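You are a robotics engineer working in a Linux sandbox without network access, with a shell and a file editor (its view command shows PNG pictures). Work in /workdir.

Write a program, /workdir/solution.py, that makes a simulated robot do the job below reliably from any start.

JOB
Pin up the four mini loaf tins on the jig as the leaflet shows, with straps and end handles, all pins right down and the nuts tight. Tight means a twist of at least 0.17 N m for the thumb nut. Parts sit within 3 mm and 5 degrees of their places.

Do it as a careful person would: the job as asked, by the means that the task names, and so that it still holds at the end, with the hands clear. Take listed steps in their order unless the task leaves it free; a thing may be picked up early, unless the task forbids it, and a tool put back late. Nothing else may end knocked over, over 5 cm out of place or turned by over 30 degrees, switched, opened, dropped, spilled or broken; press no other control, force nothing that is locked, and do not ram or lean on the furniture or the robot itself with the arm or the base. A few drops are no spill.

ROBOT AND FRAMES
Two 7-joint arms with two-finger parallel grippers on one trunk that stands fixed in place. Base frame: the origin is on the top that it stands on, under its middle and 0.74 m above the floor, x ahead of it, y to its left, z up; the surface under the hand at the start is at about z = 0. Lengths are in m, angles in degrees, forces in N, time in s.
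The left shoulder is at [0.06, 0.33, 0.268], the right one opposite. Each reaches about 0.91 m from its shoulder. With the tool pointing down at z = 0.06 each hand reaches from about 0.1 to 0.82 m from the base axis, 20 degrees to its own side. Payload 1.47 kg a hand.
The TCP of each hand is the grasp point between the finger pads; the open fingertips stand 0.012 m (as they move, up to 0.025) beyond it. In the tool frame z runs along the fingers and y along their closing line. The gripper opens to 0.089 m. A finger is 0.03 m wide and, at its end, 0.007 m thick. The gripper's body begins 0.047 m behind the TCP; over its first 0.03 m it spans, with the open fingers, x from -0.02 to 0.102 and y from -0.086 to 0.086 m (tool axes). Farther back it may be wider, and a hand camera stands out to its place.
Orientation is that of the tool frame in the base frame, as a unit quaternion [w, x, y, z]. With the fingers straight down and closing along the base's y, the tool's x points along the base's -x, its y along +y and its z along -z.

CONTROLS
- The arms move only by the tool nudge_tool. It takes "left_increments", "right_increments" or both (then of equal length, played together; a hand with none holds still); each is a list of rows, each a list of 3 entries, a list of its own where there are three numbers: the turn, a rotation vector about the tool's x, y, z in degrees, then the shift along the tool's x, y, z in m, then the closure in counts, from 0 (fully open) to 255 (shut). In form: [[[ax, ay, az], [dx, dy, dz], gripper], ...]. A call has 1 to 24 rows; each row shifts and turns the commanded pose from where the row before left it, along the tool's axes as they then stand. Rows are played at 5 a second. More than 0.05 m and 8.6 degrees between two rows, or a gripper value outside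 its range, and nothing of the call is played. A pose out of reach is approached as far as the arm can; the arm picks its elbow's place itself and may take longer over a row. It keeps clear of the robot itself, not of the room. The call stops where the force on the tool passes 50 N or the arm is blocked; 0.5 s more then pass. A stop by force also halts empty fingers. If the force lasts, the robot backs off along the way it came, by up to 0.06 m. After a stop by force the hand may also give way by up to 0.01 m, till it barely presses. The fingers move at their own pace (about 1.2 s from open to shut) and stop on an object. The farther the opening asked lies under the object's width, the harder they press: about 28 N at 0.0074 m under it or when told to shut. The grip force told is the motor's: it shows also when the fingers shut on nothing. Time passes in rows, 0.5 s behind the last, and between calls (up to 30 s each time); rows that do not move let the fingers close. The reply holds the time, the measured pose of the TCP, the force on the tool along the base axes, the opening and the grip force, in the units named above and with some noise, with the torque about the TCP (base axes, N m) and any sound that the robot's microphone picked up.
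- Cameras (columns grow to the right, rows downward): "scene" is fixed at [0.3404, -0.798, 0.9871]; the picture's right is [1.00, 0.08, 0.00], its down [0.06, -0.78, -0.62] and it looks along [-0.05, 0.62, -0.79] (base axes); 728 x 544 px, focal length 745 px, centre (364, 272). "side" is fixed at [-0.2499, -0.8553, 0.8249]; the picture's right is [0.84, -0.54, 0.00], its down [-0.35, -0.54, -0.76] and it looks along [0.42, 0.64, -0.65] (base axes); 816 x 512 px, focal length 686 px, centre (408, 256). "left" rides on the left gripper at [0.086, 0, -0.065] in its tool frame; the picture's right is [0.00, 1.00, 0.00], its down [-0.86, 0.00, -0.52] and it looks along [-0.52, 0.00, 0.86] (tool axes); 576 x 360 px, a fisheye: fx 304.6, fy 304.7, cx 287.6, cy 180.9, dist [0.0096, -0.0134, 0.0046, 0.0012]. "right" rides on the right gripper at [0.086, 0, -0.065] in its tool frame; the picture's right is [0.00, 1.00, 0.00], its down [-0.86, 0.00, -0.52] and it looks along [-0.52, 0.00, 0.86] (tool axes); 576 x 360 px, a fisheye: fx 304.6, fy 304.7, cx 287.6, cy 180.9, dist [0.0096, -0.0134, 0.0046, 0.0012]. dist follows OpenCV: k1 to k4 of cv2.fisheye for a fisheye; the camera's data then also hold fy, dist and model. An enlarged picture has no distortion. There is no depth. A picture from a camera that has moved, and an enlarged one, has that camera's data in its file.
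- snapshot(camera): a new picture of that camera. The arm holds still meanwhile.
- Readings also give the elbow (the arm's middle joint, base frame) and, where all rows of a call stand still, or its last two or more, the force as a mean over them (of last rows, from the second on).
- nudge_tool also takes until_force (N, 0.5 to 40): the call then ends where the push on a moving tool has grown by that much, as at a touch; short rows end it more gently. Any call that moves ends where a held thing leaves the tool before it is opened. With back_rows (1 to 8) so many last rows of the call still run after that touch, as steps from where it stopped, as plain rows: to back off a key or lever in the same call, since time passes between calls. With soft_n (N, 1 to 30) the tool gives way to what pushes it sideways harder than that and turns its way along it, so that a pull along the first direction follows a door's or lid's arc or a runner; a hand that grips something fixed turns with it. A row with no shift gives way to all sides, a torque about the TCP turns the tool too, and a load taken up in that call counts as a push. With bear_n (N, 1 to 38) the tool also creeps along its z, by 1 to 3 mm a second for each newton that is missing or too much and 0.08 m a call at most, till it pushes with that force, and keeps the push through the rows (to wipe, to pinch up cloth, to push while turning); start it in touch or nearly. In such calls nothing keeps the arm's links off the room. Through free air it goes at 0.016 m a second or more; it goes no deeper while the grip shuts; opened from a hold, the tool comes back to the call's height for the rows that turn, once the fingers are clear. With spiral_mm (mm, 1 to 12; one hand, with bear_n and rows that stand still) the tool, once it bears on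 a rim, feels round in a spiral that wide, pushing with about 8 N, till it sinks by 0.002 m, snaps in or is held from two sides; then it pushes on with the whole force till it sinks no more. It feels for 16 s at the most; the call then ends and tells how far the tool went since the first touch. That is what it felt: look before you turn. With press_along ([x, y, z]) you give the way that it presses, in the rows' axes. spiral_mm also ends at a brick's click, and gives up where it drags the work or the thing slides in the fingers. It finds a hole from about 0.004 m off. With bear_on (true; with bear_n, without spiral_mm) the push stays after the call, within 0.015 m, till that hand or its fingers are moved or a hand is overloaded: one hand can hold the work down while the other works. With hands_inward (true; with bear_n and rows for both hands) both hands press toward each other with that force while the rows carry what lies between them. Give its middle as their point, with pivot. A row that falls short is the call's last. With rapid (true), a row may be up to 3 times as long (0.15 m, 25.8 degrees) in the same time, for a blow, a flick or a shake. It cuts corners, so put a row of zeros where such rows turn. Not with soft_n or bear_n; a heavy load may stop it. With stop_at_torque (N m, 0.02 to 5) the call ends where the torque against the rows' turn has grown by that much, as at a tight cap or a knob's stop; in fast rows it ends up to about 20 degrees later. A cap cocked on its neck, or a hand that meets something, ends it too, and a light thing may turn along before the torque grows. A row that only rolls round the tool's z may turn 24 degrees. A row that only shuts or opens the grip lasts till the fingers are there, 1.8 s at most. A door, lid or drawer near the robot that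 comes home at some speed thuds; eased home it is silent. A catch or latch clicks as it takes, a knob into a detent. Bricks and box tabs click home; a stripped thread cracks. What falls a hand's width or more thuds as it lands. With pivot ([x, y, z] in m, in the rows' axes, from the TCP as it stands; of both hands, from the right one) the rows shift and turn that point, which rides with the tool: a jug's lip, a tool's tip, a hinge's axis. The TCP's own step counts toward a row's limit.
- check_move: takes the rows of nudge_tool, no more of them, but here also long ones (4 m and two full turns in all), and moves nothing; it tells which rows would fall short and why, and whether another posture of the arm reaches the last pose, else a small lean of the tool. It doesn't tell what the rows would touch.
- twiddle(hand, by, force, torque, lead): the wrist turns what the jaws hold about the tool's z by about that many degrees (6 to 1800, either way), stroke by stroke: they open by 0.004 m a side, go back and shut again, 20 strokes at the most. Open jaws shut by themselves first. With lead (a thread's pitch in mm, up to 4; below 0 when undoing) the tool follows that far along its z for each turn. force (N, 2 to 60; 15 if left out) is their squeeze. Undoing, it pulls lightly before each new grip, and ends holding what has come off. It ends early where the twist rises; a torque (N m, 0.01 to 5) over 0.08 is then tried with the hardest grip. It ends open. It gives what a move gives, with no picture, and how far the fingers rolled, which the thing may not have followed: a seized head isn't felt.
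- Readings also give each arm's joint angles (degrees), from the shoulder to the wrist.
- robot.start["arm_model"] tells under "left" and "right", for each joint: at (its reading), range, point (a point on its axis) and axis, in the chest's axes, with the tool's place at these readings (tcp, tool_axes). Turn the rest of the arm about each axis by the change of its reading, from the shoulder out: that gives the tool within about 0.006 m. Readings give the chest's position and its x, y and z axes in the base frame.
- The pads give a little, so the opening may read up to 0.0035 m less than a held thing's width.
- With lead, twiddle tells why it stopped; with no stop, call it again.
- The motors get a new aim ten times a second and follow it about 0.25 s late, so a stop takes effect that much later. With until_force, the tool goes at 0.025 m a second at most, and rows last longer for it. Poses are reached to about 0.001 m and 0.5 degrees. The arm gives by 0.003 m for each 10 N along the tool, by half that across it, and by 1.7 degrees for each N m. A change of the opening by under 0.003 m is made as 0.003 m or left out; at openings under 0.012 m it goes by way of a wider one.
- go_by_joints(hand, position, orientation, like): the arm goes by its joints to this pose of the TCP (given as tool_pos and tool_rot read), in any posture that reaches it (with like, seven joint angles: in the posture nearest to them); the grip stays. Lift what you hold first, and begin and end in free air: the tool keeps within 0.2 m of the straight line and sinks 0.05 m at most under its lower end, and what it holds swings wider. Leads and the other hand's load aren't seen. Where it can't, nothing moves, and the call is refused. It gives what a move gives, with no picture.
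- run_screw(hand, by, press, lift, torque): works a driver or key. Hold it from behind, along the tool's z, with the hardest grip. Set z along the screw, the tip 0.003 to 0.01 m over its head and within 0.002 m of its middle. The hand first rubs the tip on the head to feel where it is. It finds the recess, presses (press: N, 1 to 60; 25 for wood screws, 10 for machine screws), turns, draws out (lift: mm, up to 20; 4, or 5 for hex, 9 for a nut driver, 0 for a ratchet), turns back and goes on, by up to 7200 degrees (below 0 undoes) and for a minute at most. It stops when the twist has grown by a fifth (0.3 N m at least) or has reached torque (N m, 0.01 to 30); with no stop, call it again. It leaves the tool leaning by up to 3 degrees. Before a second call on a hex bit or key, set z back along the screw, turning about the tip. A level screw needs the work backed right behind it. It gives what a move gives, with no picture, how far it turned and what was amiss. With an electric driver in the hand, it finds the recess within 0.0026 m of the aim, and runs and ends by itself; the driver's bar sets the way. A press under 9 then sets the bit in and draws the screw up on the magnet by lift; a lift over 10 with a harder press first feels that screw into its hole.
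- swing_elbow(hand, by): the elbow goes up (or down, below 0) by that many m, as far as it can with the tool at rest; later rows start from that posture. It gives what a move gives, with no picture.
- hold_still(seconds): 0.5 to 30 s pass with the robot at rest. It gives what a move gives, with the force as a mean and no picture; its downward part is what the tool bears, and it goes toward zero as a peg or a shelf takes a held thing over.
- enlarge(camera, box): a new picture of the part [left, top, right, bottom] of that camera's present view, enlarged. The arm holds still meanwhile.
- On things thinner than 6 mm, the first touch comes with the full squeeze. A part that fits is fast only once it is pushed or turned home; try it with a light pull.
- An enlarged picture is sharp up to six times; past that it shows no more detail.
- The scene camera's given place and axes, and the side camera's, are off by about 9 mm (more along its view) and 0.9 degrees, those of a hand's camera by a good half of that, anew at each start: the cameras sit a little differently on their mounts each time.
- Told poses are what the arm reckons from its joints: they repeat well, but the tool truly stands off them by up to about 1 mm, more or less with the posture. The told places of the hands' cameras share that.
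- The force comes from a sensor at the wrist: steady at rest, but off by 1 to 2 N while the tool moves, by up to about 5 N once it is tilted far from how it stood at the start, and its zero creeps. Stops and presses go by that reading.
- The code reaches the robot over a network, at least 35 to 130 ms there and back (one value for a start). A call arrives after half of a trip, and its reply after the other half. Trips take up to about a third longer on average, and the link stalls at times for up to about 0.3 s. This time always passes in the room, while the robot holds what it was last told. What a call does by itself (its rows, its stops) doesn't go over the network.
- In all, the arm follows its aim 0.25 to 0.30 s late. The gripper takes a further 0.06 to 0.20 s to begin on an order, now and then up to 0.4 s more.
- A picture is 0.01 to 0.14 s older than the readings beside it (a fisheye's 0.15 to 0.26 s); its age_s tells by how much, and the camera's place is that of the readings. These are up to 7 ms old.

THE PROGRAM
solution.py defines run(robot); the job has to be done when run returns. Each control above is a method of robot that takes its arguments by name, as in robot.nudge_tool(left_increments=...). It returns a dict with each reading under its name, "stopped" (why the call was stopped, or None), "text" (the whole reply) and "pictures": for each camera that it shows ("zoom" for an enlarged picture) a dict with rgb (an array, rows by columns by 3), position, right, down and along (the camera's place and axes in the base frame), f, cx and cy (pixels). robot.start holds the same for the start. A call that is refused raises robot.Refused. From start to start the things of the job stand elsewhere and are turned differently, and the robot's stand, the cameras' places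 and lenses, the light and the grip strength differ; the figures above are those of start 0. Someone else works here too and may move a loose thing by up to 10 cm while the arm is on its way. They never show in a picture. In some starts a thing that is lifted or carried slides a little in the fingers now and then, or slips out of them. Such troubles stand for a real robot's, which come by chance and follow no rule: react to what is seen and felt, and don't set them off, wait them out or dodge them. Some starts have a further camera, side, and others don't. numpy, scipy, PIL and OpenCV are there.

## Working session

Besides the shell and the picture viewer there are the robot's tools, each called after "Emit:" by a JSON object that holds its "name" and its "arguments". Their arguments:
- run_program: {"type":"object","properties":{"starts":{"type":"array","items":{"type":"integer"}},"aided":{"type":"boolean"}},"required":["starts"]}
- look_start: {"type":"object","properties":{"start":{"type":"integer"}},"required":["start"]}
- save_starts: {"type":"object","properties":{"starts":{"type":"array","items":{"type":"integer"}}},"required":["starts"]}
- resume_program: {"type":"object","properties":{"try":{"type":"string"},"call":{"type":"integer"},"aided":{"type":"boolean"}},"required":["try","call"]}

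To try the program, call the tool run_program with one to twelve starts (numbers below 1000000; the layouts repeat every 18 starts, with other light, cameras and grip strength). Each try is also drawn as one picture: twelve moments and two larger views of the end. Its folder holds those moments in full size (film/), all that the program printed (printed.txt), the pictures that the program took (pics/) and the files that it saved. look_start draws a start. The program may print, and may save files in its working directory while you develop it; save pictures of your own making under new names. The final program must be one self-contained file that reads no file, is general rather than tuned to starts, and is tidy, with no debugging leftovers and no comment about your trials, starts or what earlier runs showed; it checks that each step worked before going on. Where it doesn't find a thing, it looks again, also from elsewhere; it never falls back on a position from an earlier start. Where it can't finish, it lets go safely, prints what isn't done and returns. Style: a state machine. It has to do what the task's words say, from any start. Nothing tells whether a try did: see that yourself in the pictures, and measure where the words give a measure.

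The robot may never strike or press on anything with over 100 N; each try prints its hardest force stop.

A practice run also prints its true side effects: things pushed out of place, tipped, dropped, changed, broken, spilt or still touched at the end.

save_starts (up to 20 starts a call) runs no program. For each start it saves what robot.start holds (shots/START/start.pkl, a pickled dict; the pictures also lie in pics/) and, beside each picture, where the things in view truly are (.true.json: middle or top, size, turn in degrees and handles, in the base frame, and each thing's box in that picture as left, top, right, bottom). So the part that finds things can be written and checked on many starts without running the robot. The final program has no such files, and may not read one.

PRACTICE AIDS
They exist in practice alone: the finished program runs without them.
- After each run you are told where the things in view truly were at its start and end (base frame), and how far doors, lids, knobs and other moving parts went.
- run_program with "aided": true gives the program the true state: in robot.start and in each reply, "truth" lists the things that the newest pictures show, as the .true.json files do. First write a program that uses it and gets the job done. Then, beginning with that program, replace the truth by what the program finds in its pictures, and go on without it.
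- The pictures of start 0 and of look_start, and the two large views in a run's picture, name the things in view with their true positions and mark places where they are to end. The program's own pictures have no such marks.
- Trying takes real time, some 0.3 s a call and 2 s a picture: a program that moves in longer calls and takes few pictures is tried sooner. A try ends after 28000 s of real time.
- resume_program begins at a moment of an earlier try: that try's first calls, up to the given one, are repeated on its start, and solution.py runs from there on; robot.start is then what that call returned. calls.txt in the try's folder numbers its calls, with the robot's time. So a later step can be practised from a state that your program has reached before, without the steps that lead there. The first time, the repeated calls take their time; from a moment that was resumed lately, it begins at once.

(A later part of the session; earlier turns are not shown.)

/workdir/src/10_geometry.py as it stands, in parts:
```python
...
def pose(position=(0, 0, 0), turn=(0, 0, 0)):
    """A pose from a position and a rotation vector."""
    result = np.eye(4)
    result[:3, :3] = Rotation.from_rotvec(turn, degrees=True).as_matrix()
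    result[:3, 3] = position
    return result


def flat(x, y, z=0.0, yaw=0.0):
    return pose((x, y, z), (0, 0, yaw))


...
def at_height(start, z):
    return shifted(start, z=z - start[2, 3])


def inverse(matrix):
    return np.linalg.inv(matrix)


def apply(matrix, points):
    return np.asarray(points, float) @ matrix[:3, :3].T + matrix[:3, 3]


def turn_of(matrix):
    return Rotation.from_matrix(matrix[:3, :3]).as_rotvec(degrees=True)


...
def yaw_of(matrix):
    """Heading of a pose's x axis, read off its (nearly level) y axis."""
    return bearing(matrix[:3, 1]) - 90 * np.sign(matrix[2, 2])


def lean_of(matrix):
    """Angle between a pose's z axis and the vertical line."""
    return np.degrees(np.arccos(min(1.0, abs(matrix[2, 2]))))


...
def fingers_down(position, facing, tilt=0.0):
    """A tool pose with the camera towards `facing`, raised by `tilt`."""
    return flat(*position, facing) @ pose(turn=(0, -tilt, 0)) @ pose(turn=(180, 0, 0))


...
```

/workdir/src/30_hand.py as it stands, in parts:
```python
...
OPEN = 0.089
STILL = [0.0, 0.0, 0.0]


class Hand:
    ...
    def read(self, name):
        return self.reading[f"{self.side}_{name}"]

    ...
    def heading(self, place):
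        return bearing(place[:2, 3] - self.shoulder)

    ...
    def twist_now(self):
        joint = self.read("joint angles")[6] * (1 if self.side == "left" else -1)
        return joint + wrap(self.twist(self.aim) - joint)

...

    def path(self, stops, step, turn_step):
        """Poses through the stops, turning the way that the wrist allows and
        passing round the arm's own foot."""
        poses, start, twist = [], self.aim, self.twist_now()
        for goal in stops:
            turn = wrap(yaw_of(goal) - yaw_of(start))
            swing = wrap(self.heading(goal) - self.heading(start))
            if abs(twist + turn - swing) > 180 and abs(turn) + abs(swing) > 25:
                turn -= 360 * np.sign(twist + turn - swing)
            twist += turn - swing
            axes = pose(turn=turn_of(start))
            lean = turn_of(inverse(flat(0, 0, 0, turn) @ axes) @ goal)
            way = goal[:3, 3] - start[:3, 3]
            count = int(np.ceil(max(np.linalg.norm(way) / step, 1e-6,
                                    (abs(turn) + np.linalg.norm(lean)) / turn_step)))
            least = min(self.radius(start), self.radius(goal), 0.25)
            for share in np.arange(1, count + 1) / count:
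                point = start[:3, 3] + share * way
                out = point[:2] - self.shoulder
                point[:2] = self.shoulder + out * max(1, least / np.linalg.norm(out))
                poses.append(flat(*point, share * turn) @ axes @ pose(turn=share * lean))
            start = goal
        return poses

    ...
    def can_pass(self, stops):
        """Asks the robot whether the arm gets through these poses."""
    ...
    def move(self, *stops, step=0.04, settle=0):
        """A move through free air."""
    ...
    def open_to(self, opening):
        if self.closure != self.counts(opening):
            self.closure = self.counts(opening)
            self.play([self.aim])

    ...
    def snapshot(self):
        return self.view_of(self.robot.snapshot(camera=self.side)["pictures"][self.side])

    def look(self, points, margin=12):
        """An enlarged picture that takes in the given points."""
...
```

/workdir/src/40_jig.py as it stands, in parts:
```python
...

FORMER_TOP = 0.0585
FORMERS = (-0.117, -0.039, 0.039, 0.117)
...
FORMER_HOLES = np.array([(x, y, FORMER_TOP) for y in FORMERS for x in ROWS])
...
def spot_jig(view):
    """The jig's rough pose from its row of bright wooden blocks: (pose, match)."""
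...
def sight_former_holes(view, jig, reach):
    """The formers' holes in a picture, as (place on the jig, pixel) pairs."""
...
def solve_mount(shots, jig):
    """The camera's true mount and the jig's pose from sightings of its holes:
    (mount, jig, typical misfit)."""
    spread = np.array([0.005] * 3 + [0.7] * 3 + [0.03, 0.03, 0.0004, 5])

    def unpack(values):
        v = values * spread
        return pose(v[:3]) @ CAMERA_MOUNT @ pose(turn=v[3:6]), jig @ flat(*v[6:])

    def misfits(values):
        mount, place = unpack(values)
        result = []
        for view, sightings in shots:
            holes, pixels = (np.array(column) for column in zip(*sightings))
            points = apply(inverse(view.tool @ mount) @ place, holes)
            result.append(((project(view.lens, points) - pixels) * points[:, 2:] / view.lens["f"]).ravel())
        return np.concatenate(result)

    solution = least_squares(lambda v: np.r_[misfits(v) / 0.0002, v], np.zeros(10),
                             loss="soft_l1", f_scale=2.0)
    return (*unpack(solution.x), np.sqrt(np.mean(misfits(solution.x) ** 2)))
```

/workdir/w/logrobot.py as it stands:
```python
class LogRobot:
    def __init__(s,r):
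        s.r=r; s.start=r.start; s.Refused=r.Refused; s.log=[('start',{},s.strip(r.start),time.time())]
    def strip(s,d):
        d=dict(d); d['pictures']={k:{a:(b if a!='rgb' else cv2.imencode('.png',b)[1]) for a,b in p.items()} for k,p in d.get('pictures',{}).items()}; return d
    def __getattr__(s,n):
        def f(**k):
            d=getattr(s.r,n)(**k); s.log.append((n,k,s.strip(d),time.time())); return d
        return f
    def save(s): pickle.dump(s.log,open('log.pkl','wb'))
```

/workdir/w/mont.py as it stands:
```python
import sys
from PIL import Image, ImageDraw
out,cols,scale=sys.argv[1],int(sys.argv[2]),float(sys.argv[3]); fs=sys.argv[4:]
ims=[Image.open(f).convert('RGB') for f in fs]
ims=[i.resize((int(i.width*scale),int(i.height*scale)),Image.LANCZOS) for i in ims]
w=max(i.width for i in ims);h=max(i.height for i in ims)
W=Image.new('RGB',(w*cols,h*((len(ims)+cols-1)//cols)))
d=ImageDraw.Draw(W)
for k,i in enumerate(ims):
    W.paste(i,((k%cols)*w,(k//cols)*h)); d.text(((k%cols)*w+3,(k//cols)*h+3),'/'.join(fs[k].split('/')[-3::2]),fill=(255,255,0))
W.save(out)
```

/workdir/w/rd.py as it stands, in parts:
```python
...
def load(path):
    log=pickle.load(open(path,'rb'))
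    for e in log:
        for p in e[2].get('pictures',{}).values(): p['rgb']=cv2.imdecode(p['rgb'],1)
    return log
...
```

View /workdir/w/scenes0.png

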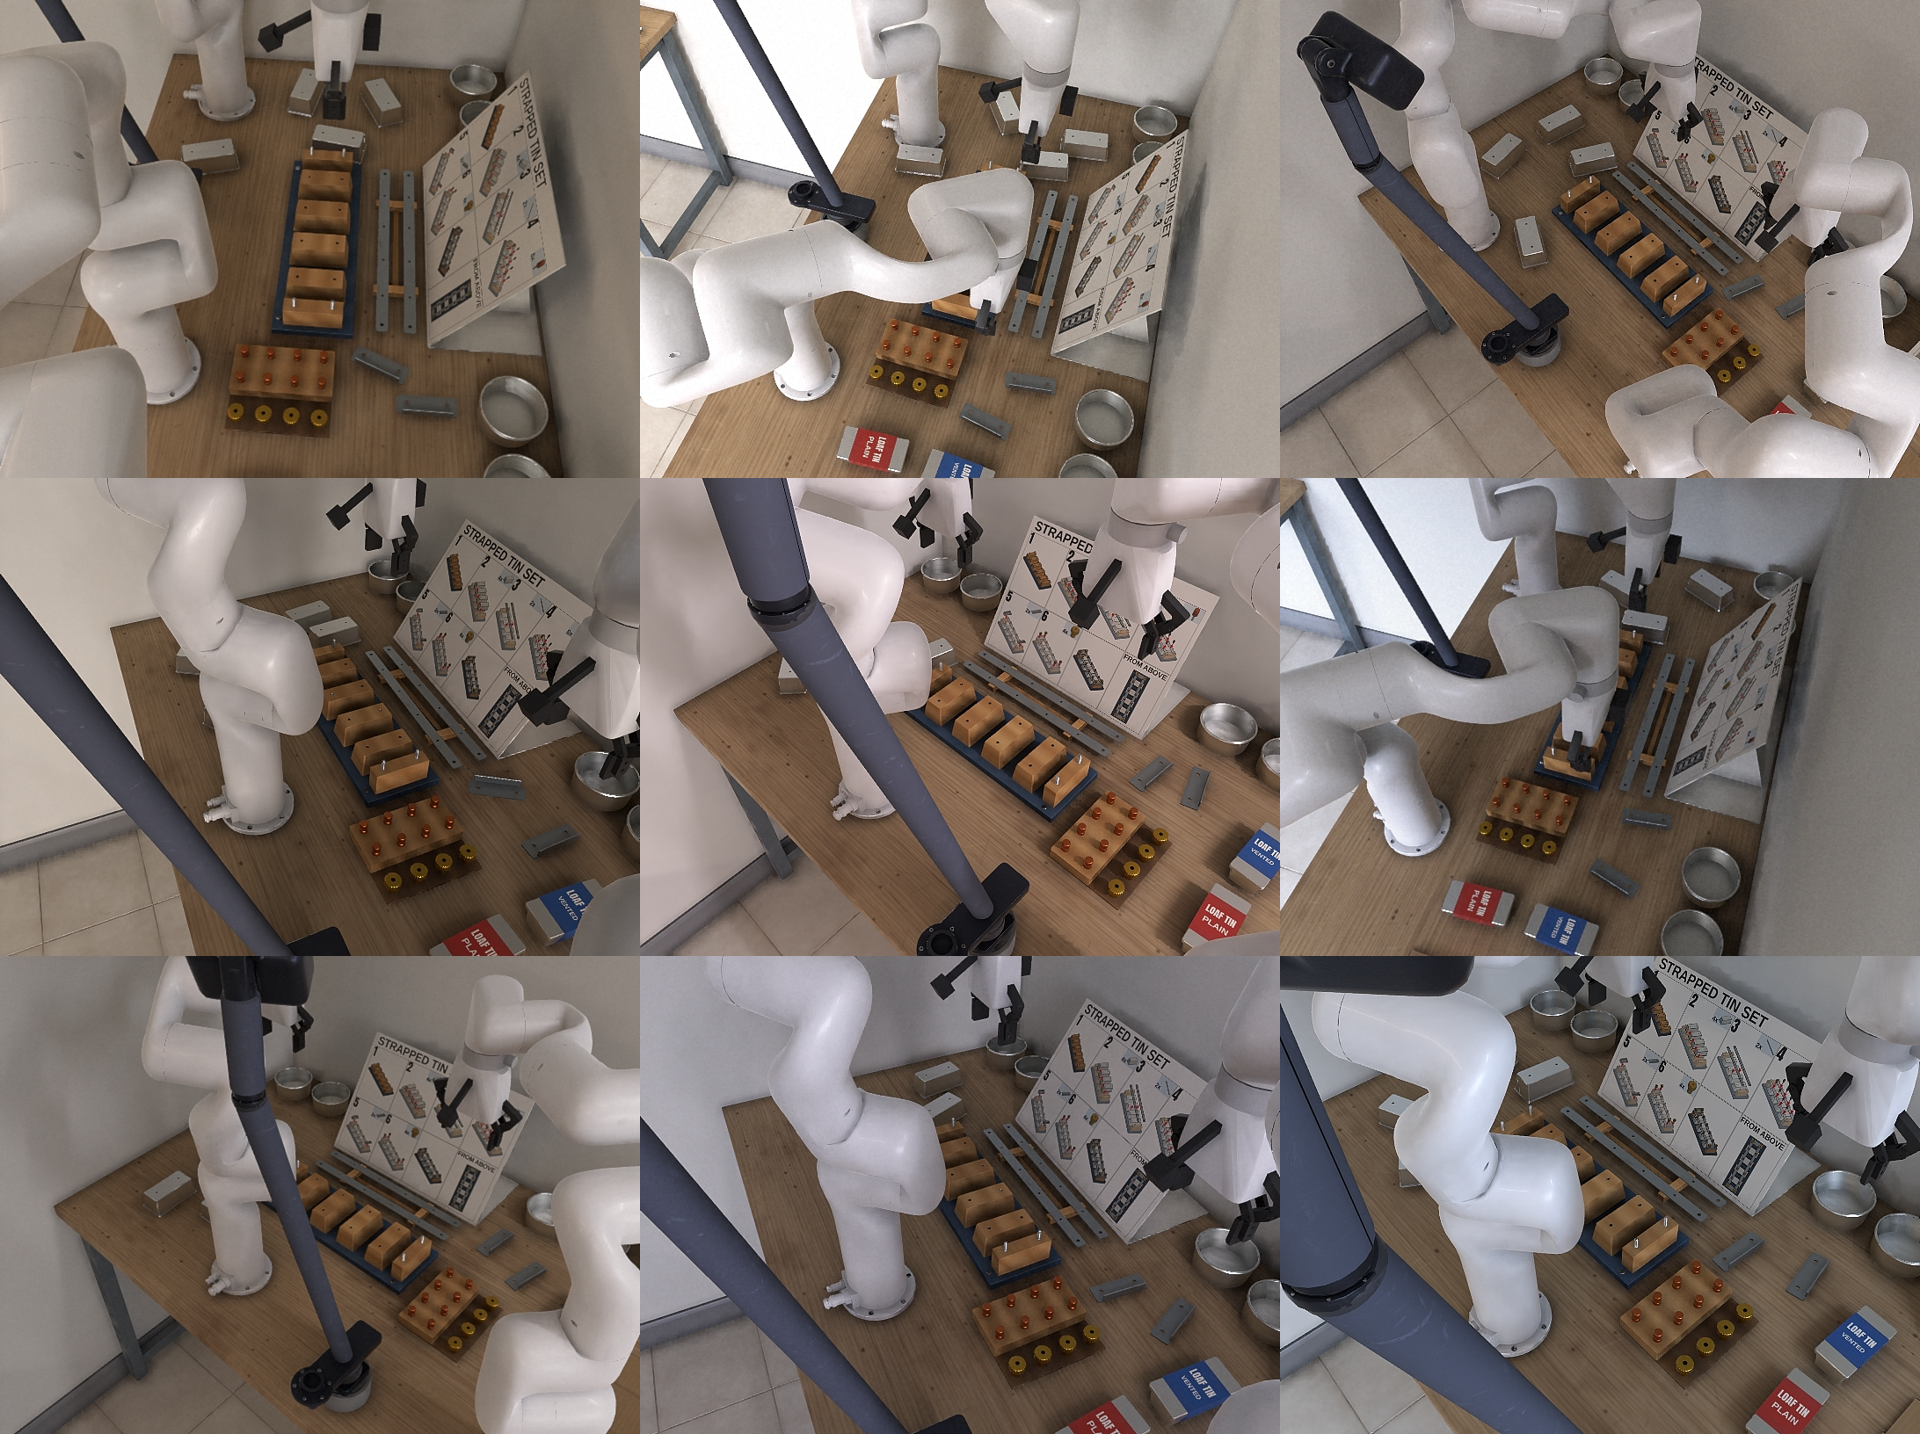

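```bash
cd /workdir; cat > w/lay.py <<'E'
import pickle,json,glob,numpy as np
np.set_printoptions(precision=3,suppress=True,linewidth=200)
for i in range(18):
    d=pickle.load(open(f'shots/{i}/start.pkl','rb'))
    th={}
    for f in glob.glob(f'shots/{i}/pics/*.true.json'):
        t=json.load(open(f))
        t=t if isinstance(t,list) else t.get('things',t)
        for o in t:
            p=o.get('middle') or o.get('top'); th[(o['name'],tuple(p))]=o
    print(i,'L',d['left_tool_pos'],'R',d['right_tool_pos'],np.array(d['right_tool_rot']),list(d['pictures']))
    for (n,p),o in sorted(th.items()):
        if 'tin' in n and 'mini' in n or 'handle' in n: print('    ',n,p,o.get('turn',o.get('yaw')),'rL %.3f rR %.3f'%(np.hypot(p[0]-.06,p[1]-.33),np.hypot(p[0]-.06,p[1]+.33)))
E
head -c 700 shots/0/pics/000_scene.true.json; python w/lay.py
```

```text
{"time_s": 0.0, "things": [{"name": "mini loaf tin", "centre": [0.055, 0.139, 0.021], "size": [0.056, 0.112, 0.042], "yaw": -73.0, "tilt": 0, "foot_top_z": [0.0, 0.042], "box": [206, 158, 272, 199]}, {"name": "mini loaf tin", "centre": [0.237, 0.362, 0.021], "size": [0.056, 0.112, 0.042], "yaw": 168.0, "tilt": 0, "foot_top_z": [0.0, 0.042], "box": [326, 78, 370, 133]}, {"name": "mini loaf tin", "centre": [0.317, 0.203, 0.021], "size": [0.056, 0.112, 0.042], "yaw": -100.0, "tilt": 0, "foot_top_z": [0.0, 0.042], "box": [352, 142, 417, 186]}, {"name": "mini loaf tin", "centre": [0.407, 0.342, 0.021], "size": [0.056, 0.112, 0.042], "yaw": 24.0, "tilt": 0, "foot_top_z": [0.0, 0.042], "box": [409,Traceback (most recent call last):
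  File "/workdir/w/lay.py", line 10, in <module>
    p=o.get('middle') or o.get('top'); th[(o['name'],tuple(p))]=o
                                                     ~~~~~^^^
TypeError: 'NoneType' object is not iterable
```

```bash
cd /workdir; sed -i "s/o.get('middle') or o.get('top')/o.get('centre')/" w/lay.py; python w/lay.py
```

```text
0 L [0.317, -0.0449, 0.3689] R [0.1867, -0.7099, 0.3304] [0.001 0.    1.    0.001] ['scene', 'right', 'left', 'side']
     end handle (0.418, -0.294, 0.009) -114.0 rL 0.719 rR 0.360
     end handle (0.493, -0.36, 0.009) -90.0 rL 0.815 rR 0.434
     mini loaf tin (0.055, 0.139, 0.021) -73.0 rL 0.191 rR 0.469
     mini loaf tin (0.237, 0.362, 0.021) 168.0 rL 0.180 rR 0.714
     mini loaf tin (0.317, 0.203, 0.021) -100.0 rL 0.287 rR 0.592
     mini loaf tin (0.407, 0.342, 0.021) 24.0 rL 0.347 rR 0.756
1 L [0.3836, 0.0814, 0.3338] R [0.3946, -0.2411, 0.2886] [ 0.     0.     1.    -0.001] ['scene', 'right', 'left', 'side']
     end handle (0.415, -0.327, 0.009) -101.0 rL 0.747 rR 0.355
     end handle (0.478, -0.229, 0.009) -82.0 rL 0.698 rR 0.430
     mini loaf tin (0.094, 0.236, 0.021) 98.0 rL 0.100 rR 0.567
     mini loaf tin (0.25, 0.453, 0.021) 32.0 rL 0.226 rR 0.806
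     mini loaf tin (0.381, 0.308, 0.021) -80.0 rL 0.322 rR 0.714
     mini loaf tin (0.459, 0.402, 0.021) -82.0 rL 0.405 rR 0.834
2 L [0.4489, 0.1128, 0.2752] R [0.3781, -0.2657, 0.3364] [0.    0.002 1.    0.001] ['scene', 'right', 'left', 'side']
     end handle (0.43, -0.183, 0.009) -105.0 rL 0.633 rR 0.398
     end handle (0.487, -0.288, 0.009) -102.0 rL 0.751 rR 0.429
     mini loaf tin (0.138, 0.209, 0.021) 155.0 rL 0.144 rR 0.545
     mini loaf tin (0.24, 0.46, 0.021) 104.0 rL 0.222 rR 0.810
     mini loaf tin (0.403, 0.305, 0.021) -114.0 rL 0.344 rR 0.722
     mini loaf tin (0.414, 0.451, 0.021) -95.0 rL 0.374 rR 0.857
3 L [0.38, 0.5158, 0.3131] R [0.3904, 0.0313, 0.2998] [0. 0. 1. 0.] ['scene', 'right', 'left', 'side']
     end handle (0.456, 0.199, 0.009) 57.0 rL 0.417 rR 0.661
     end handle (0.472, 0.075, 0.009) -88.0 rL 0.485 rR 0.578
     mini loaf tin (0.073, 0.749, 0.021) -122.0 rL 0.419 rR 1.079
     mini loaf tin (0.087, 0.578, 0.021) -55.0 rL 0.249 rR 0.908
     mini loaf tin (0.345, 0.815, 0.021) -82.0 rL 0.563 rR 1.180
     mini loaf tin (0.375, 0.727, 0.021) -86.0 rL 0.507 rR 1.103
4 L [0.3836, 0.452, 0.3084] R [0.3154, 0.054, 0.379] [ 0.001 -0.001  1.     0.   ] ['scene', 'right', 'left', 'side']
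     end handle (0.447, -0.018, 0.009) -96.0 rL 0.520 rR 0.497
     end handle (0.473, -0.094, 0.009) -74.0 rL 0.592 rR 0.476
     mini loaf tin (0.142, 0.693, 0.021) 137.0 rL 0.372 rR 1.026
     mini loaf tin (0.166, 0.509, 0.021) -8.0 rL 0.208 rR 0.846
     mini loaf tin (0.293, 0.665, 0.021) -82.0 rL 0.408 rR 1.022
     mini loaf tin (0.369, 0.503, 0.021) -104.0 rL 0.354 rR 0.888
5 L [0.3753, 0.1106, 0.3221] R [0.3915, -0.2471, 0.3363] [0.    0.001 1.    0.   ] ['scene', 'right', 'left', 'side']
     end handle (0.454, -0.315, 0.009) -106.0 rL 0.756 rR 0.394
     end handle (0.478, -0.179, 0.009) -82.0 rL 0.659 rR 0.444
     mini loaf tin (0.185, 0.274, 0.021) 122.0 rL 0.137 rR 0.617
     mini loaf tin (0.248, 0.408, 0.021) -111.0 rL 0.204 rR 0.762
     mini loaf tin (0.337, 0.303, 0.021) -86.0 rL 0.278 rR 0.691
     mini loaf tin (0.458, 0.476, 0.021) 62.0 rL 0.424 rR 0.899
6 L [0.3712, 0.5013, 0.3525] R [0.3892, 0.0443, 0.3332] [0.    0.001 1.    0.   ] ['scene', 'right', 'left', 'side']
     end handle (0.45, -0.115, 0.009) -104.0 rL 0.592 rR 0.445
     end handle (0.489, -0.017, 0.009) -98.0 rL 0.552 rR 0.531
     mini loaf tin (0.099, 0.616, 0.021) 91.0 rL 0.289 rR 0.947
     mini loaf tin (0.165, 0.496, 0.021) -89.0 rL 0.196 rR 0.833
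     mini loaf tin (0.29, 0.657, 0.021) 128.0 rL 0.400 rR 1.013
     mini loaf tin (0.36, 0.532, 0.021) -65.0 rL 0.362 rR 0.913
7 L [0.3635, 0.5276, 0.3276] R [0.3899, 0.0344, 0.3257] [0. 0. 1. 0.] ['scene', 'right', 'left', 'side']
     end handle (0.43, 0.164, 0.009) -95.0 rL 0.406 rR 0.617
     end handle (0.47, 0.073, 0.009) -68.0 rL 0.484 rR 0.575
     mini loaf tin (0.132, 0.665, 0.021) 164.0 rL 0.343 rR 0.998
     mini loaf tin (0.166, 0.842, 0.021) 109.0 rL 0.523 rR 1.177
     mini loaf tin (0.348, 0.735, 0.021) -68.0 rL 0.497 rR 1.103
     mini loaf tin (0.399, 0.869, 0.021) 99.0 rL 0.637 rR 1.246
8 L [0.4062, 0.4724, 0.3288] R [0.3847, 0.0759, 0.3468] [0.001 0.001 1.    0.   ] ['scene', 'right', 'left', 'side']
     end handle (0.421, 0.184, 0.009) -94.0 rL 0.389 rR 0.628
     end handle (0.466, 0.078, 0.009) -80.0 rL 0.478 rR 0.576
     mini loaf tin (0.135, 0.677, 0.021) -122.0 rL 0.355 rR 1.010
     mini loaf tin (0.174, 0.817, 0.021) -158.0 rL 0.500 rR 1.153
     mini loaf tin (0.398, 0.873, 0.021) 27.0 rL 0.640 rR 1.250
     mini loaf tin (0.443, 0.734, 0.021) -97.0 rL 0.557 rR 1.131
9 L [0.3509, 0.3654, 0.3773] R [0.4626, 0.0141, 0.2792] [0. 0. 1. 0.] ['scene', 'right', 'left', 'side']
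     end handle (0.435, 0.083, 0.009) -76.0 rL 0.449 rR 0.558
     end handle (0.502, 0.18, 0.009) -79.0 rL 0.467 rR 0.675
     mini loaf tin (0.124, 0.64, 0.021) -41.0 rL 0.317 rR 0.972
     mini loaf tin (0.252, 0.883, 0.021) -176.0 rL 0.585 rR 1.228
     mini loaf tin (0.384, 0.709, 0.021) -77.0 rL 0.499 rR 1.088
     mini loaf tin (0.394, 0.882, 0.021) -41.0 rL 0.645 rR 1.257
10 L [0.3777, 0.3927, 0.3699] R [0.3912, 0.0027, 0.3789] [0. 0. 1. 0.] ['scene', 'right', 'left', 'side']
     end handle (0.483, 0.092, 0.009) -100.0 rL 0.485 rR 0.598
     end handle (0.499, 0.187, 0.009) -71.0 rL 0.462 rR 0.678
     mini loaf tin (0.091, 0.717, 0.021) 1.0 rL 0.388 rR 1.047
     mini loaf tin (0.212, 0.847, 0.021) 123.0 rL 0.539 rR 1.187
     mini loaf tin (0.32, 0.715, 0.021) -88.0 rL 0.465 rR 1.077
     mini loaf tin (0.394, 0.848, 0.021) 76.0 rL 0.616 rR 1.224
11 L [0.3872, 0.059, 0.316] R [0.38, -0.2648, 0.3144] [0.    0.003 1.    0.002] ['scene', 'right', 'left', 'side']
     end handle (0.432, -0.227, 0.009) -80.0 rL 0.670 rR 0.386
     end handle (0.436, -0.327, 0.009) -65.0 rL 0.757 rR 0.376
     mini loaf tin (0.098, 0.213, 0.021) 77.0 rL 0.123 rR 0.544
     mini loaf tin (0.223, 0.396, 0.021) -107.0 rL 0.176 rR 0.744
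     mini loaf tin (0.425, 0.484, 0.021) -141.0 rL 0.396 rR 0.892
     mini loaf tin (0.458, 0.328, 0.021) -111.0 rL 0.398 rR 0.769
12 L [0.4363, 0.5025, 0.3582] R [0.4619, 0.0292, 0.286] [0.    0.001 1.    0.   ] ['scene', 'right', 'left', 'side']
     end handle (0.431, -0.135, 0.009) -77.0 rL 0.595 rR 0.419
     end handle (0.489, -0.028, 0.009) -106.0 rL 0.559 rR 0.525
     mini loaf tin (0.087, 0.635, 0.021) -44.0 rL 0.306 rR 0.965
     mini loaf tin (0.162, 0.504, 0.021) -119.0 rL 0.202 rR 0.840
     mini loaf tin (0.289, 0.719, 0.021) -78.0 rL 0.451 rR 1.074
     mini loaf tin (0.31, 0.537, 0.021) -105.0 rL 0.325 rR 0.902
13 L [0.3478, 0.5025, 0.3805] R [0.3189, 0.0355, 0.3782] [-0.001  0.002  1.     0.001] ['scene', 'right', 'left', 'side']
     end handle (0.436, 0.101, 0.009) -92.0 rL 0.440 rR 0.572
     end handle (0.49, 0.182, 0.009) -121.0 rL 0.455 rR 0.669
     mini loaf tin (0.077, 0.626, 0.021) -42.0 rL 0.296 rR 0.956
     mini loaf tin (0.247, 0.754, 0.021) -76.0 rL 0.463 rR 1.100
     mini loaf tin (0.321, 0.86, 0.021) -112.0 rL 0.591 rR 1.218
     mini loaf tin (0.41, 0.717, 0.021) -98.0 rL 0.522 rR 1.104
14 L [0.3167, 0.0501, 0.3716] R [0.3848, -0.2568, 0.3532] [0.    0.001 1.    0.   ] ['scene', 'right', 'left', 'side']
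     end handle (0.483, -0.243, 0.009) -89.0 rL 0.712 rR 0.432
     end handle (0.495, -0.312, 0.009) -74.0 rL 0.775 rR 0.435
     mini loaf tin (0.188, 0.432, 0.021) 116.0 rL 0.164 rR 0.773
     mini loaf tin (0.225, 0.338, 0.021) -91.0 rL 0.165 rR 0.688
     mini loaf tin (0.32, 0.481, 0.021) -171.0 rL 0.301 rR 0.852
     mini loaf tin (0.377, 0.31, 0.021) -102.0 rL 0.318 rR 0.714
15 L [0.3482, 0.5019, 0.2914] R [0.39, 0.036, 0.3] [0. 0. 1. 0.] ['scene', 'right', 'left', 'side']
     end handle (0.421, 0.211, 0.009) -84.0 rL 0.380 rR 0.650
     end handle (0.459, 0.126, 0.009) -75.0 rL 0.448 rR 0.606
     mini loaf tin (0.133, 0.703, 0.021) -66.0 rL 0.380 rR 1.036
     mini loaf tin (0.214, 0.845, 0.021) -77.0 rL 0.538 rR 1.185
     mini loaf tin (0.394, 0.895, 0.021) -99.0 rL 0.656 rR 1.270
     mini loaf tin (0.479, 0.742, 0.021) -91.0 rL 0.588 rR 1.151
16 L [0.3627, 0.4626, 0.3239] R [0.3909, 0.0234, 0.3715] [0.    0.001 1.    0.   ] ['scene', 'right', 'left', 'side']
     end handle (0.438, 0.123, 0.009) -120.0 rL 0.431 rR 0.590
     end handle (0.443, 0.203, 0.009) 83.0 rL 0.404 rR 0.656
     mini loaf tin (0.075, 0.612, 0.021) 13.0 rL 0.282 rR 0.942
     mini loaf tin (0.221, 0.809, 0.021) -132.0 rL 0.505 rR 1.150
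     mini loaf tin (0.393, 0.731, 0.021) 115.0 rL 0.521 rR 1.112
     mini loaf tin (0.449, 0.868, 0.021) -127.0 rL 0.664 rR 1.260
17 L [0.3919, 0.4768, 0.3611] R [0.4629, 0.0044, 0.3002] [0.001 0.    1.    0.   ] ['scene', 'right', 'left', 'side']
     end handle (0.309, -0.063, 0.009) -74.0 rL 0.465 rR 0.365
     end handle (0.475, 0.105, 0.009) -97.0 rL 0.472 rR 0.601
     mini loaf tin (0.079, 0.566, 0.021) -122.0 rL 0.237 rR 0.896
     mini loaf tin (0.21, 0.748, 0.021) 145.0 rL 0.444 rR 1.088
     mini loaf tin (0.341, 0.75, 0.021) 47.0 rL 0.505 rR 1.116
     mini loaf tin (0.36, 0.627, 0.021) -78.0 rL 0.422 rR 1.003
```

```bash
cd /workdir; python w/mont.py w/a.png 4 0.8 runs/007_start4/pics/{038,043,047,052,098,102,107,111,116,119,120,125}_zoom.png; ls runs/008_start4/pics runs/009_start4/pics | grep png | tr '\n' ' '
```

```text
145_zoom.png 146_zoom.png 152_zoom.png 157_zoom.png 160_zoom.png 163_zoom.png 165_zoom.png 168_zoom.png 174_zoom.png 179_zoom.png 182_zoom.png 185_zoom.png 187_zoom.png 190_zoom.png 196_zoom.png 201_zoom.png 204_zoom.png 207_zoom.png 210_zoom.png 213_zoom.png 219_zoom.png 224_zoom.png 227_zoom.png 230_zoom.png 233_zoom.png 236_zoom.png 242_zoom.png 246_zoom.png 249_zoom.png 254_zoom.png 259_zoom.png 263_zoom.png 267_zoom.png 271_zoom.png 274_zoom.png 277_zoom.png 279_zoom.png 281_zoom.png 290_zoom.png 296_zoom.png 299_zoom.png 303_zoom.png 306_zoom.png 309_zoom.png 312_zoom.png 315_zoom.png 320_zoom.png 325_zoom.png 328_zoom.png 331_zoom.png 334_zoom.png 337_zoom.png 340_zoom.png 343_zoom.png 344_zoom.png 
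```

View /workdir/w/a.png

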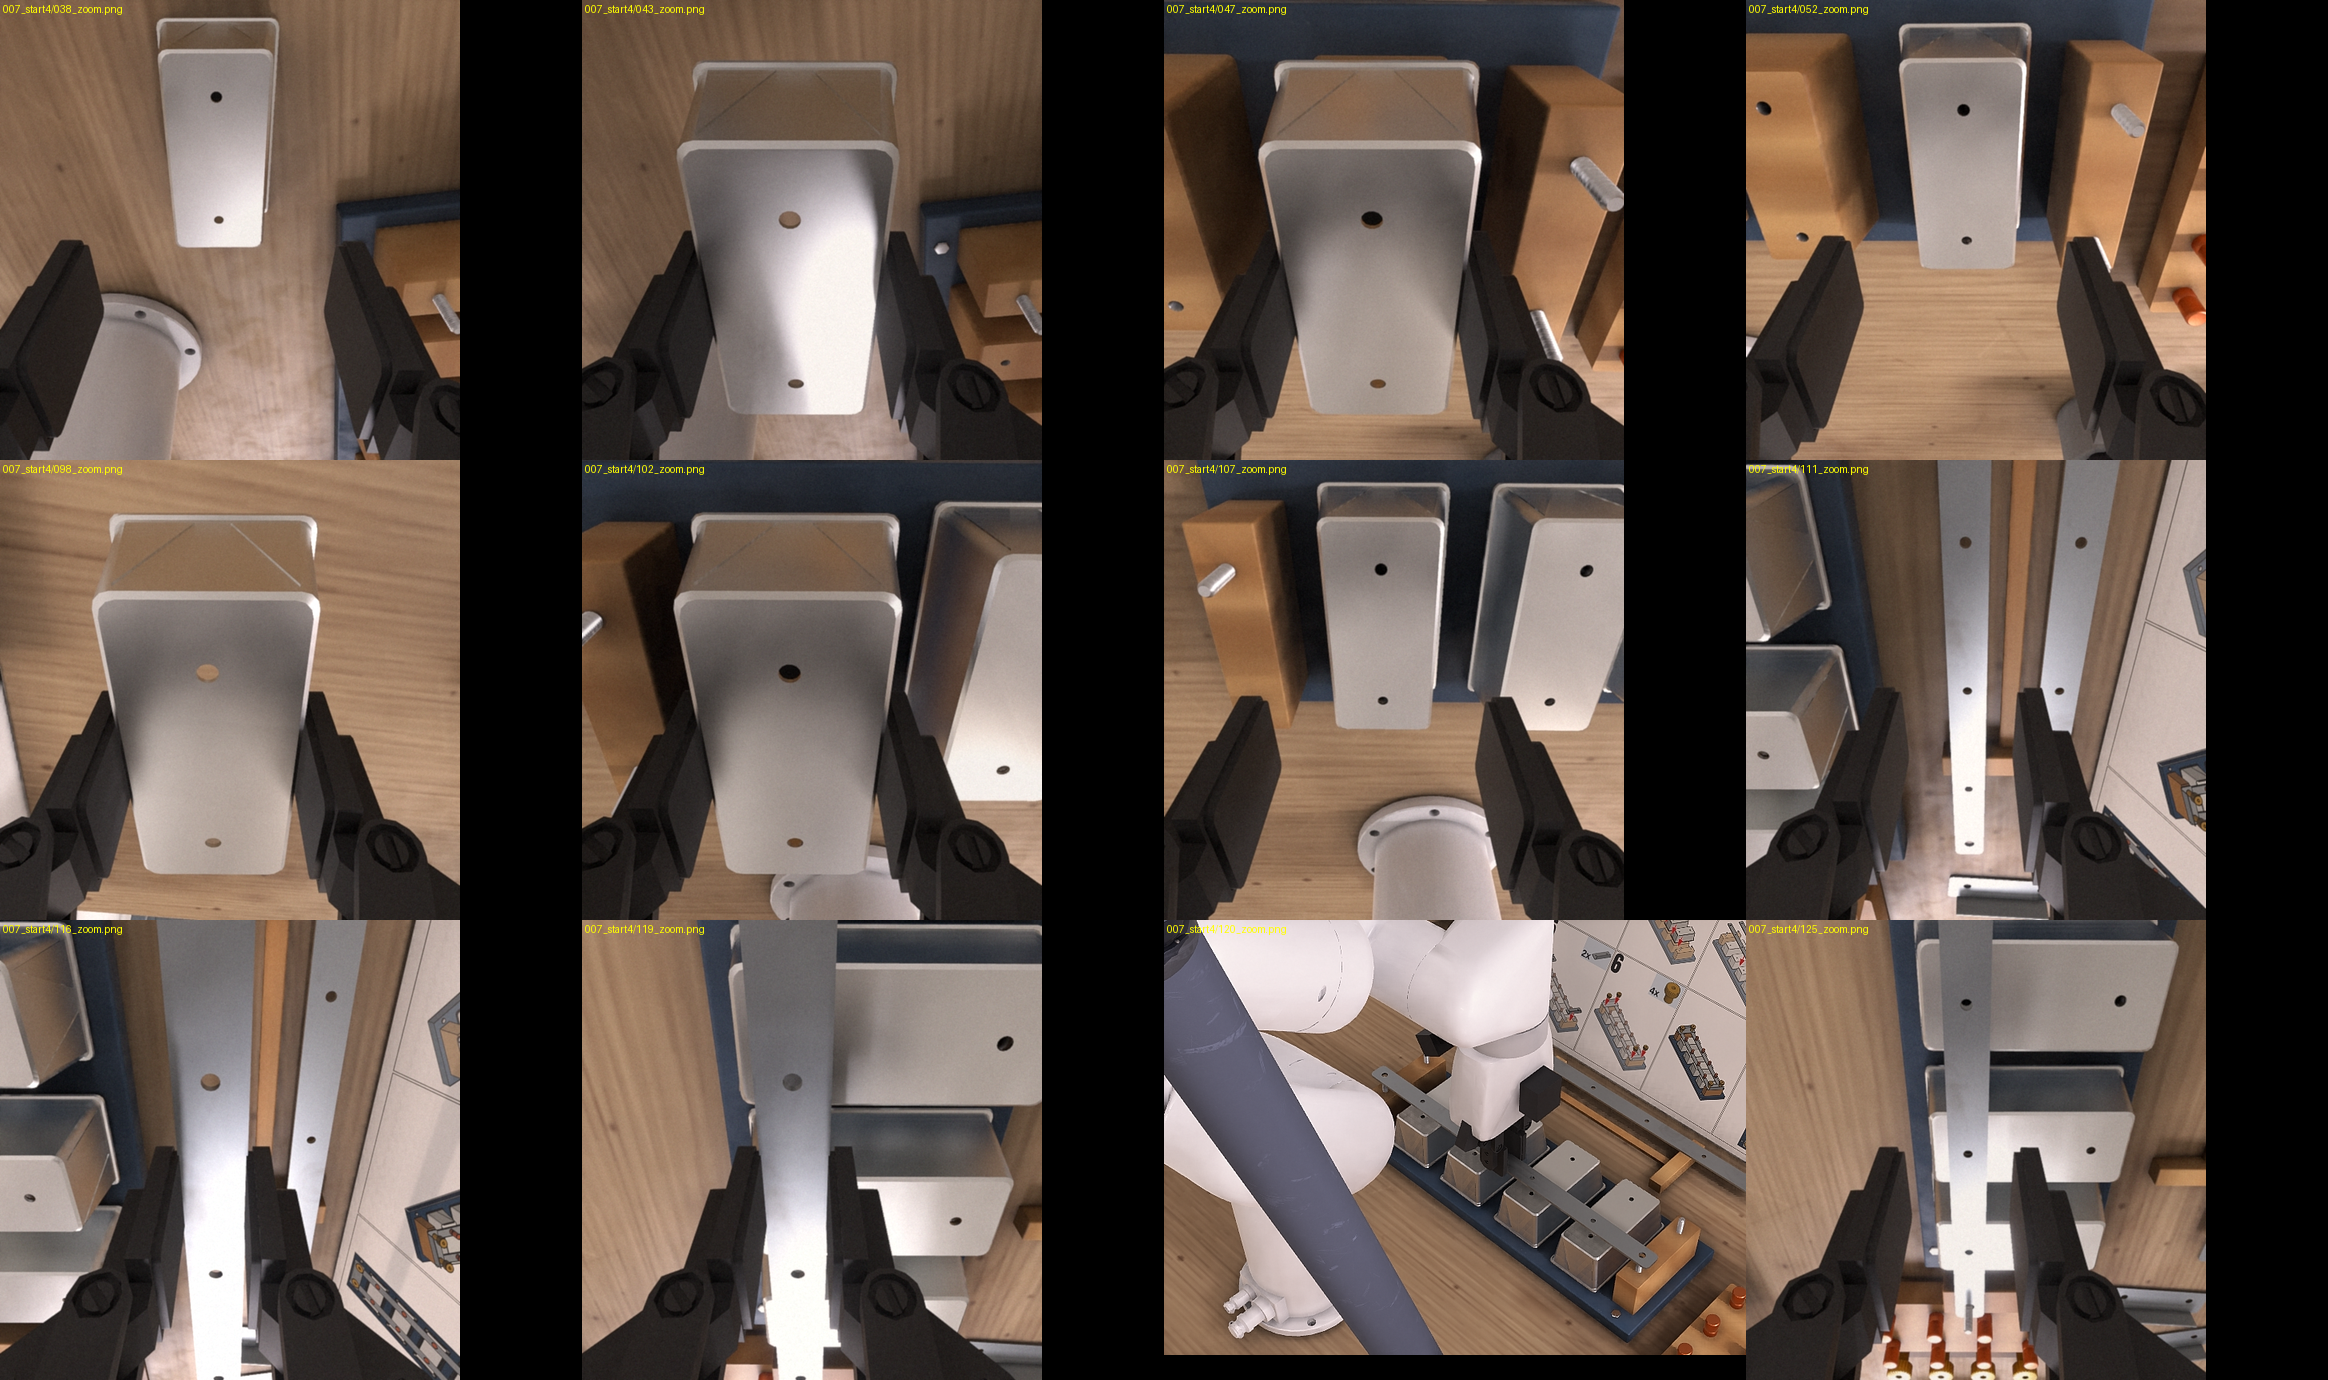

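```bash
cd /workdir; sed -i 's/^FORMER_TOP = 0.0585/FORMER_TOP = 0.057/; s/\[0.03, 0.03, 0.0004, 5\]/[0.03, 0.03, 0.001, 5]/' src/40_jig.py
cat > src/45_room.py <<'E'


def clearance(tool, opening, jig):
    """Least distance between the hand and the jig, the bench, the leaflet,
    the bowls beside it and the walls."""
    side = 0.025 + opening / 2
    balls = np.array([(0.086, 0, -0.065, 0.024), (0.05, 0, -0.1, 0.025), (-0.04, 0, -0.125, 0.036),
                      (0, side, -0.064, 0.018), (0, -side, -0.064, 0.018),
                      (0, 0, -0.11, 0.05), (0, 0, -0.2, 0.055), (0, 0, -0.3, 0.07)])
    x, y, z = apply(inverse(jig) @ tool, balls[:, :3]).T
    distances = [np.max([abs(x) - 0.055, abs(y) - 0.195, z - 0.08], 0),
                 z,
                 np.max([0.865 * (0.195 + 0.58 * z - x), abs(y) - 0.215, z - 0.265], 0),
                 np.max([0.26 - x, z - 0.06], 0),
                 0.385 - x,
                 0.55 - y]
    return (np.min(distances, 0) - balls[:, 3]).min()


def strain(hand, tool):
    """A cost that grows as a pose nears the limits of the arm."""
    radius = hand.radius(tool @ pose((0, 0, -0.25)))
    return (25 * max(0.23 - radius, 0) + 25 * max(radius - 0.62, 0)
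            + (hand.twist(tool) / 180) ** 4)


def route(hand, start, goal, opening, jig):
    """Stops from one pose to another, as low as the things on the bench allow."""
    for height in (0.16, 0.21, 0.28):
        ends = [at_height(end, max(end[2, 3], height)) for end in (start, goal)]
        between = hand.path(ends[1:], 0.03, 15, ends[0])[1:-1]
        if all(clearance(tool, opening, jig) > 0.008 for tool in between):
            break
    return [*ends, goal]


def viewpoints(hand, target, distance):
    """Tool poses whose camera looks at a target, the handiest first."""
    found = []
    for turn in range(-135, 136, 45):
        for tilt in (0, 15, 30):
            axes = fingers_down((0, 0, 0), hand.heading(flat(*target)) + turn, tilt)
            tool = pose(target - apply(axes @ CAMERA_MOUNT, (0, -0.1 * distance, distance))) @ axes
            found.append((strain(hand, tool) - tilt / 100, tool))
    return [tool for _, tool in sorted(found, key=lambda entry: entry[0])]
E
python - <<'E'
import re
p='/workdir/src/30_hand.py'; s=open(p).read()
s=s.replace('''    def path(self, stops, step, turn_step):
        """Poses through the stops, turning the way that the wrist allows and
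        passing round the arm's own foot."""
        poses, start, twist = [], self.aim, self.twist_now()
        for goal in stops:
''','''    def path(self, stops, step, turn_step, start=None):
        """Poses through the stops, turning the way that the wrist allows and
        passing round the arm's own foot."""
        poses = []
        start, twist = (self.aim, self.twist_now()) if start is None else (start, self.twist(start))
        for goal in stops:
''')
s=s.replace('''            count = int(np.ceil(max(np.linalg.norm(way) / step, 1e-6,
                                    (abs(turn) + np.linalg.norm(lean)) / turn_step)))
''','''            count = int(np.ceil(max(np.linalg.norm(way) / step, 1e-6 * (not poses),
                                    (abs(turn) + np.linalg.norm(lean)) / turn_step) - 1e-9))
''')
s=s.replace('STILL = [0.0, 0.0, 0.0]\n','')
open(p,'w').write(s)
E
cat > w/probe.py <<'E'

import pickle, time
np.set_printoptions(precision=4,suppress=True,linewidth=200)
class Probe:
    def __init__(s, robot):
        s.robot=robot; s.hands=[Hand(robot,'left'),Hand(robot,'right')]; s.jig=None; s.active=None; s.truth={}
        s.note(robot.start)
    def note(s,d):
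        for o in d.get('truth') or []:
            if 'centre' in o: s.truth[(o['name'],tuple(o['centre']))]=o
    def park(s,hand):
        goal=fingers_down((*(hand.shoulder+(0.28,0.02*np.sign(hand.shoulder[1]))),0.47),0)
        hand.move(at_height(hand.aim,max(hand.aim[2,3],0.3)),goal)
    def use(s,hand):
        if s.active is not hand:
            s.park(s.hands[1-s.hands.index(hand)]); s.active=hand
    def travel(s,hand,goal,check=True):
        stops=route(hand,hand.aim,goal,hand.read('width'),s.jig)
        if check and not hand.can_pass(stops): return False
        hand.move(*stops,settle=2); return True
    def look_at(s,hand,target,distance,skip=0):
        for tool in viewpoints(hand,np.array(target),distance)[skip:skip+8]:
            if clearance(tool,hand.read('width'),s.jig)>0.02 and s.travel(hand,tool):
                print('  view',np.round(target,3),tool[:3,3],round(yaw_of(tool)),round(lean_of(tool))); return hand.snapshot()
        print('no viewpoint',target)
    def calibrate(s,hand):
        s.use(hand); jig=s.jig; shots=[]
        views=[(135,0,0.14,0),(45,0,0.13,0),(-45,0,0.14,0),(-135,0,0.13,0),(-60,28,0.15,0),(20,15,0.19,0)]
        if hand.twist_now()<0: views=[(-a,*b) for a,*b in views]
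        for turn,tilt,height,y in views:
            axes=fingers_down((0,0,0),hand.heading(jig)+turn,tilt)
            tool=pose(apply(jig,(0,y,FORMER_TOP))-apply(axes,(0,0,height-FORMER_TOP)))@axes
            if clearance(tool,OPEN,jig)<0.012 or not s.travel(hand,tool): print('skip',turn); continue
            view=hand.look(apply(jig,FORMER_HOLES),30)
            sight=sight_former_holes(view,jig,0.018 if len(shots)<2 else 0.006)
            if len(sight)>=3:
                shots.append((view,sight)); hand.mount,jig,rms=solve_mount(shots,at_height(jig,0))
                print(hand.side,len(sight),(hand.mount-CAMERA_MOUNT)[:3,3]*1000,turn_of(inverse(CAMERA_MOUNT)@hand.mount),jig[:3,3],round(yaw_of(jig),2),round(rms*1000,3))
            else: print('no holes',len(sight))
        hand.jig=s.jig=jig
    def main(s):
        L,R=s.hands
        s.use(L)
        for y in (L.aim[1,3],):
            tool=fingers_down((0.4,min(y,0.45),0.36),0,12)
            L.move(tool,settle=1)
            s.jig,m=spot_jig(L.snapshot()); print('jig',s.jig[:2,3],yaw_of(s.jig),m,L.reading['t'])
        s.calibrate(L); print('t',L.reading['t'])
        for t,d in (((0.03,0.33,0.04),0.38),((-0.17,0.28,0.04),0.33),((0.14,0,0.02),0.33)):
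            s.look_at(L,apply(s.jig,t),d)
        H=L
        if s.jig[1,3]<0.12:
            s.calibrate(R); H=R
        for t,d in (((0.15,-0.3,0.0),0.28),((-0.04,-0.3,0.04),0.22),((0.0,-0.3,0.0),0.4)):
            s.look_at(H,apply(s.jig,t),d)
        for e in s.robot.log: s.note(e[2])
        for (n,c),o in sorted(s.truth.items(),reverse=True):
            if n=='mini loaf tin':
                part=flat(c[0],c[1],0,o['yaw']+90); op=0.068
                grips=[(abs(t)/30+abs(x)*30,(f,t,x),fingers_down((x,0,0.0225+0.012*abs(np.sin(np.radians(t)))*0.5),f,t)@pose((0,0,-0.0235))) for f in (0,180) for t in (0,15,30,45,-15) for x in (0,0.025,-0.025)]
                seats=[s.jig@flat(0,0.039,0.018,a) for a in (0,180)]
            elif n=='end handle':
                part=flat(c[0],c[1],0,o['yaw']-90)@pose((0,-0.003,0)); op=0.016
                grips=[(abs(t)/15,(f,t,0),fingers_down((0,0.0178,0.0055+0.015*abs(np.sin(np.radians(t)))),f,t)@pose((0,0,-0.0255))) for f in (0,180) for t in (0,15,-15)]
                seats=[s.jig@flat(0,0.176,0.0625,0),s.jig@flat(0,-0.176,0.0625,180)]
            else: continue
            done=False
            ranked={h:sorted(((cost+strain(h,part@g)+strain(h,st@g)+200*max(0,0.012-clearance(part@g,op,s.jig)),tag,g,st) for cost,tag,g in grips for st in seats),key=lambda e:e[0]) for h in s.hands if h.jig is not None}
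            for h in sorted(ranked,key=lambda h:ranked[h][0][0]):
                s.use(h); h.open_to(op); bad=set()
                for cost,tag,g,st in ranked[h]:
                    if tag in bad or len(bad)>=12 or clearance(part@g,op,s.jig)<0.003: continue
                    pick=part@g; hover=pick@pose((0,0,-0.07)); put=st@g
                    go=route(h,h.aim,hover,op,s.jig)
                    if not h.can_pass(go+[pick]): bad.add(tag); print('    no',h.side,tag,round(cost,2),s.robot.log[-1][2]['text'][:150].replace('\n',' ')); continue
                    h.move(*go,settle=2)
                    ok=h.can_pass([pick,hover]+route(h,hover,put,op,s.jig))
                    print(n,c,'r %.3f'%h.radius(part),h.side,tag,round(cost,2),'clear %.3f'%clearance(pick,op,s.jig),'carry',ok,h.read('joint angles'),h.read('elbow'))
                    if not ok: continue
                    h.look(apply(part,[(x,y,z) for x in (-.065,.065) for y in (-.04,.04) for z in (0,0.04)])); done=True; break
                if done: break
            if not done: print('CANNOT',n,c)
        print('t',s.active.reading['t'])
def run(robot):
    robot=LogRobot(robot)
    try: Probe(robot).main()
    finally: robot.save()
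E
cat src/[1-4]*.py w/logrobot.py w/probe.py > solution.py; python -c "import solution"
```

```text
(no output)
```

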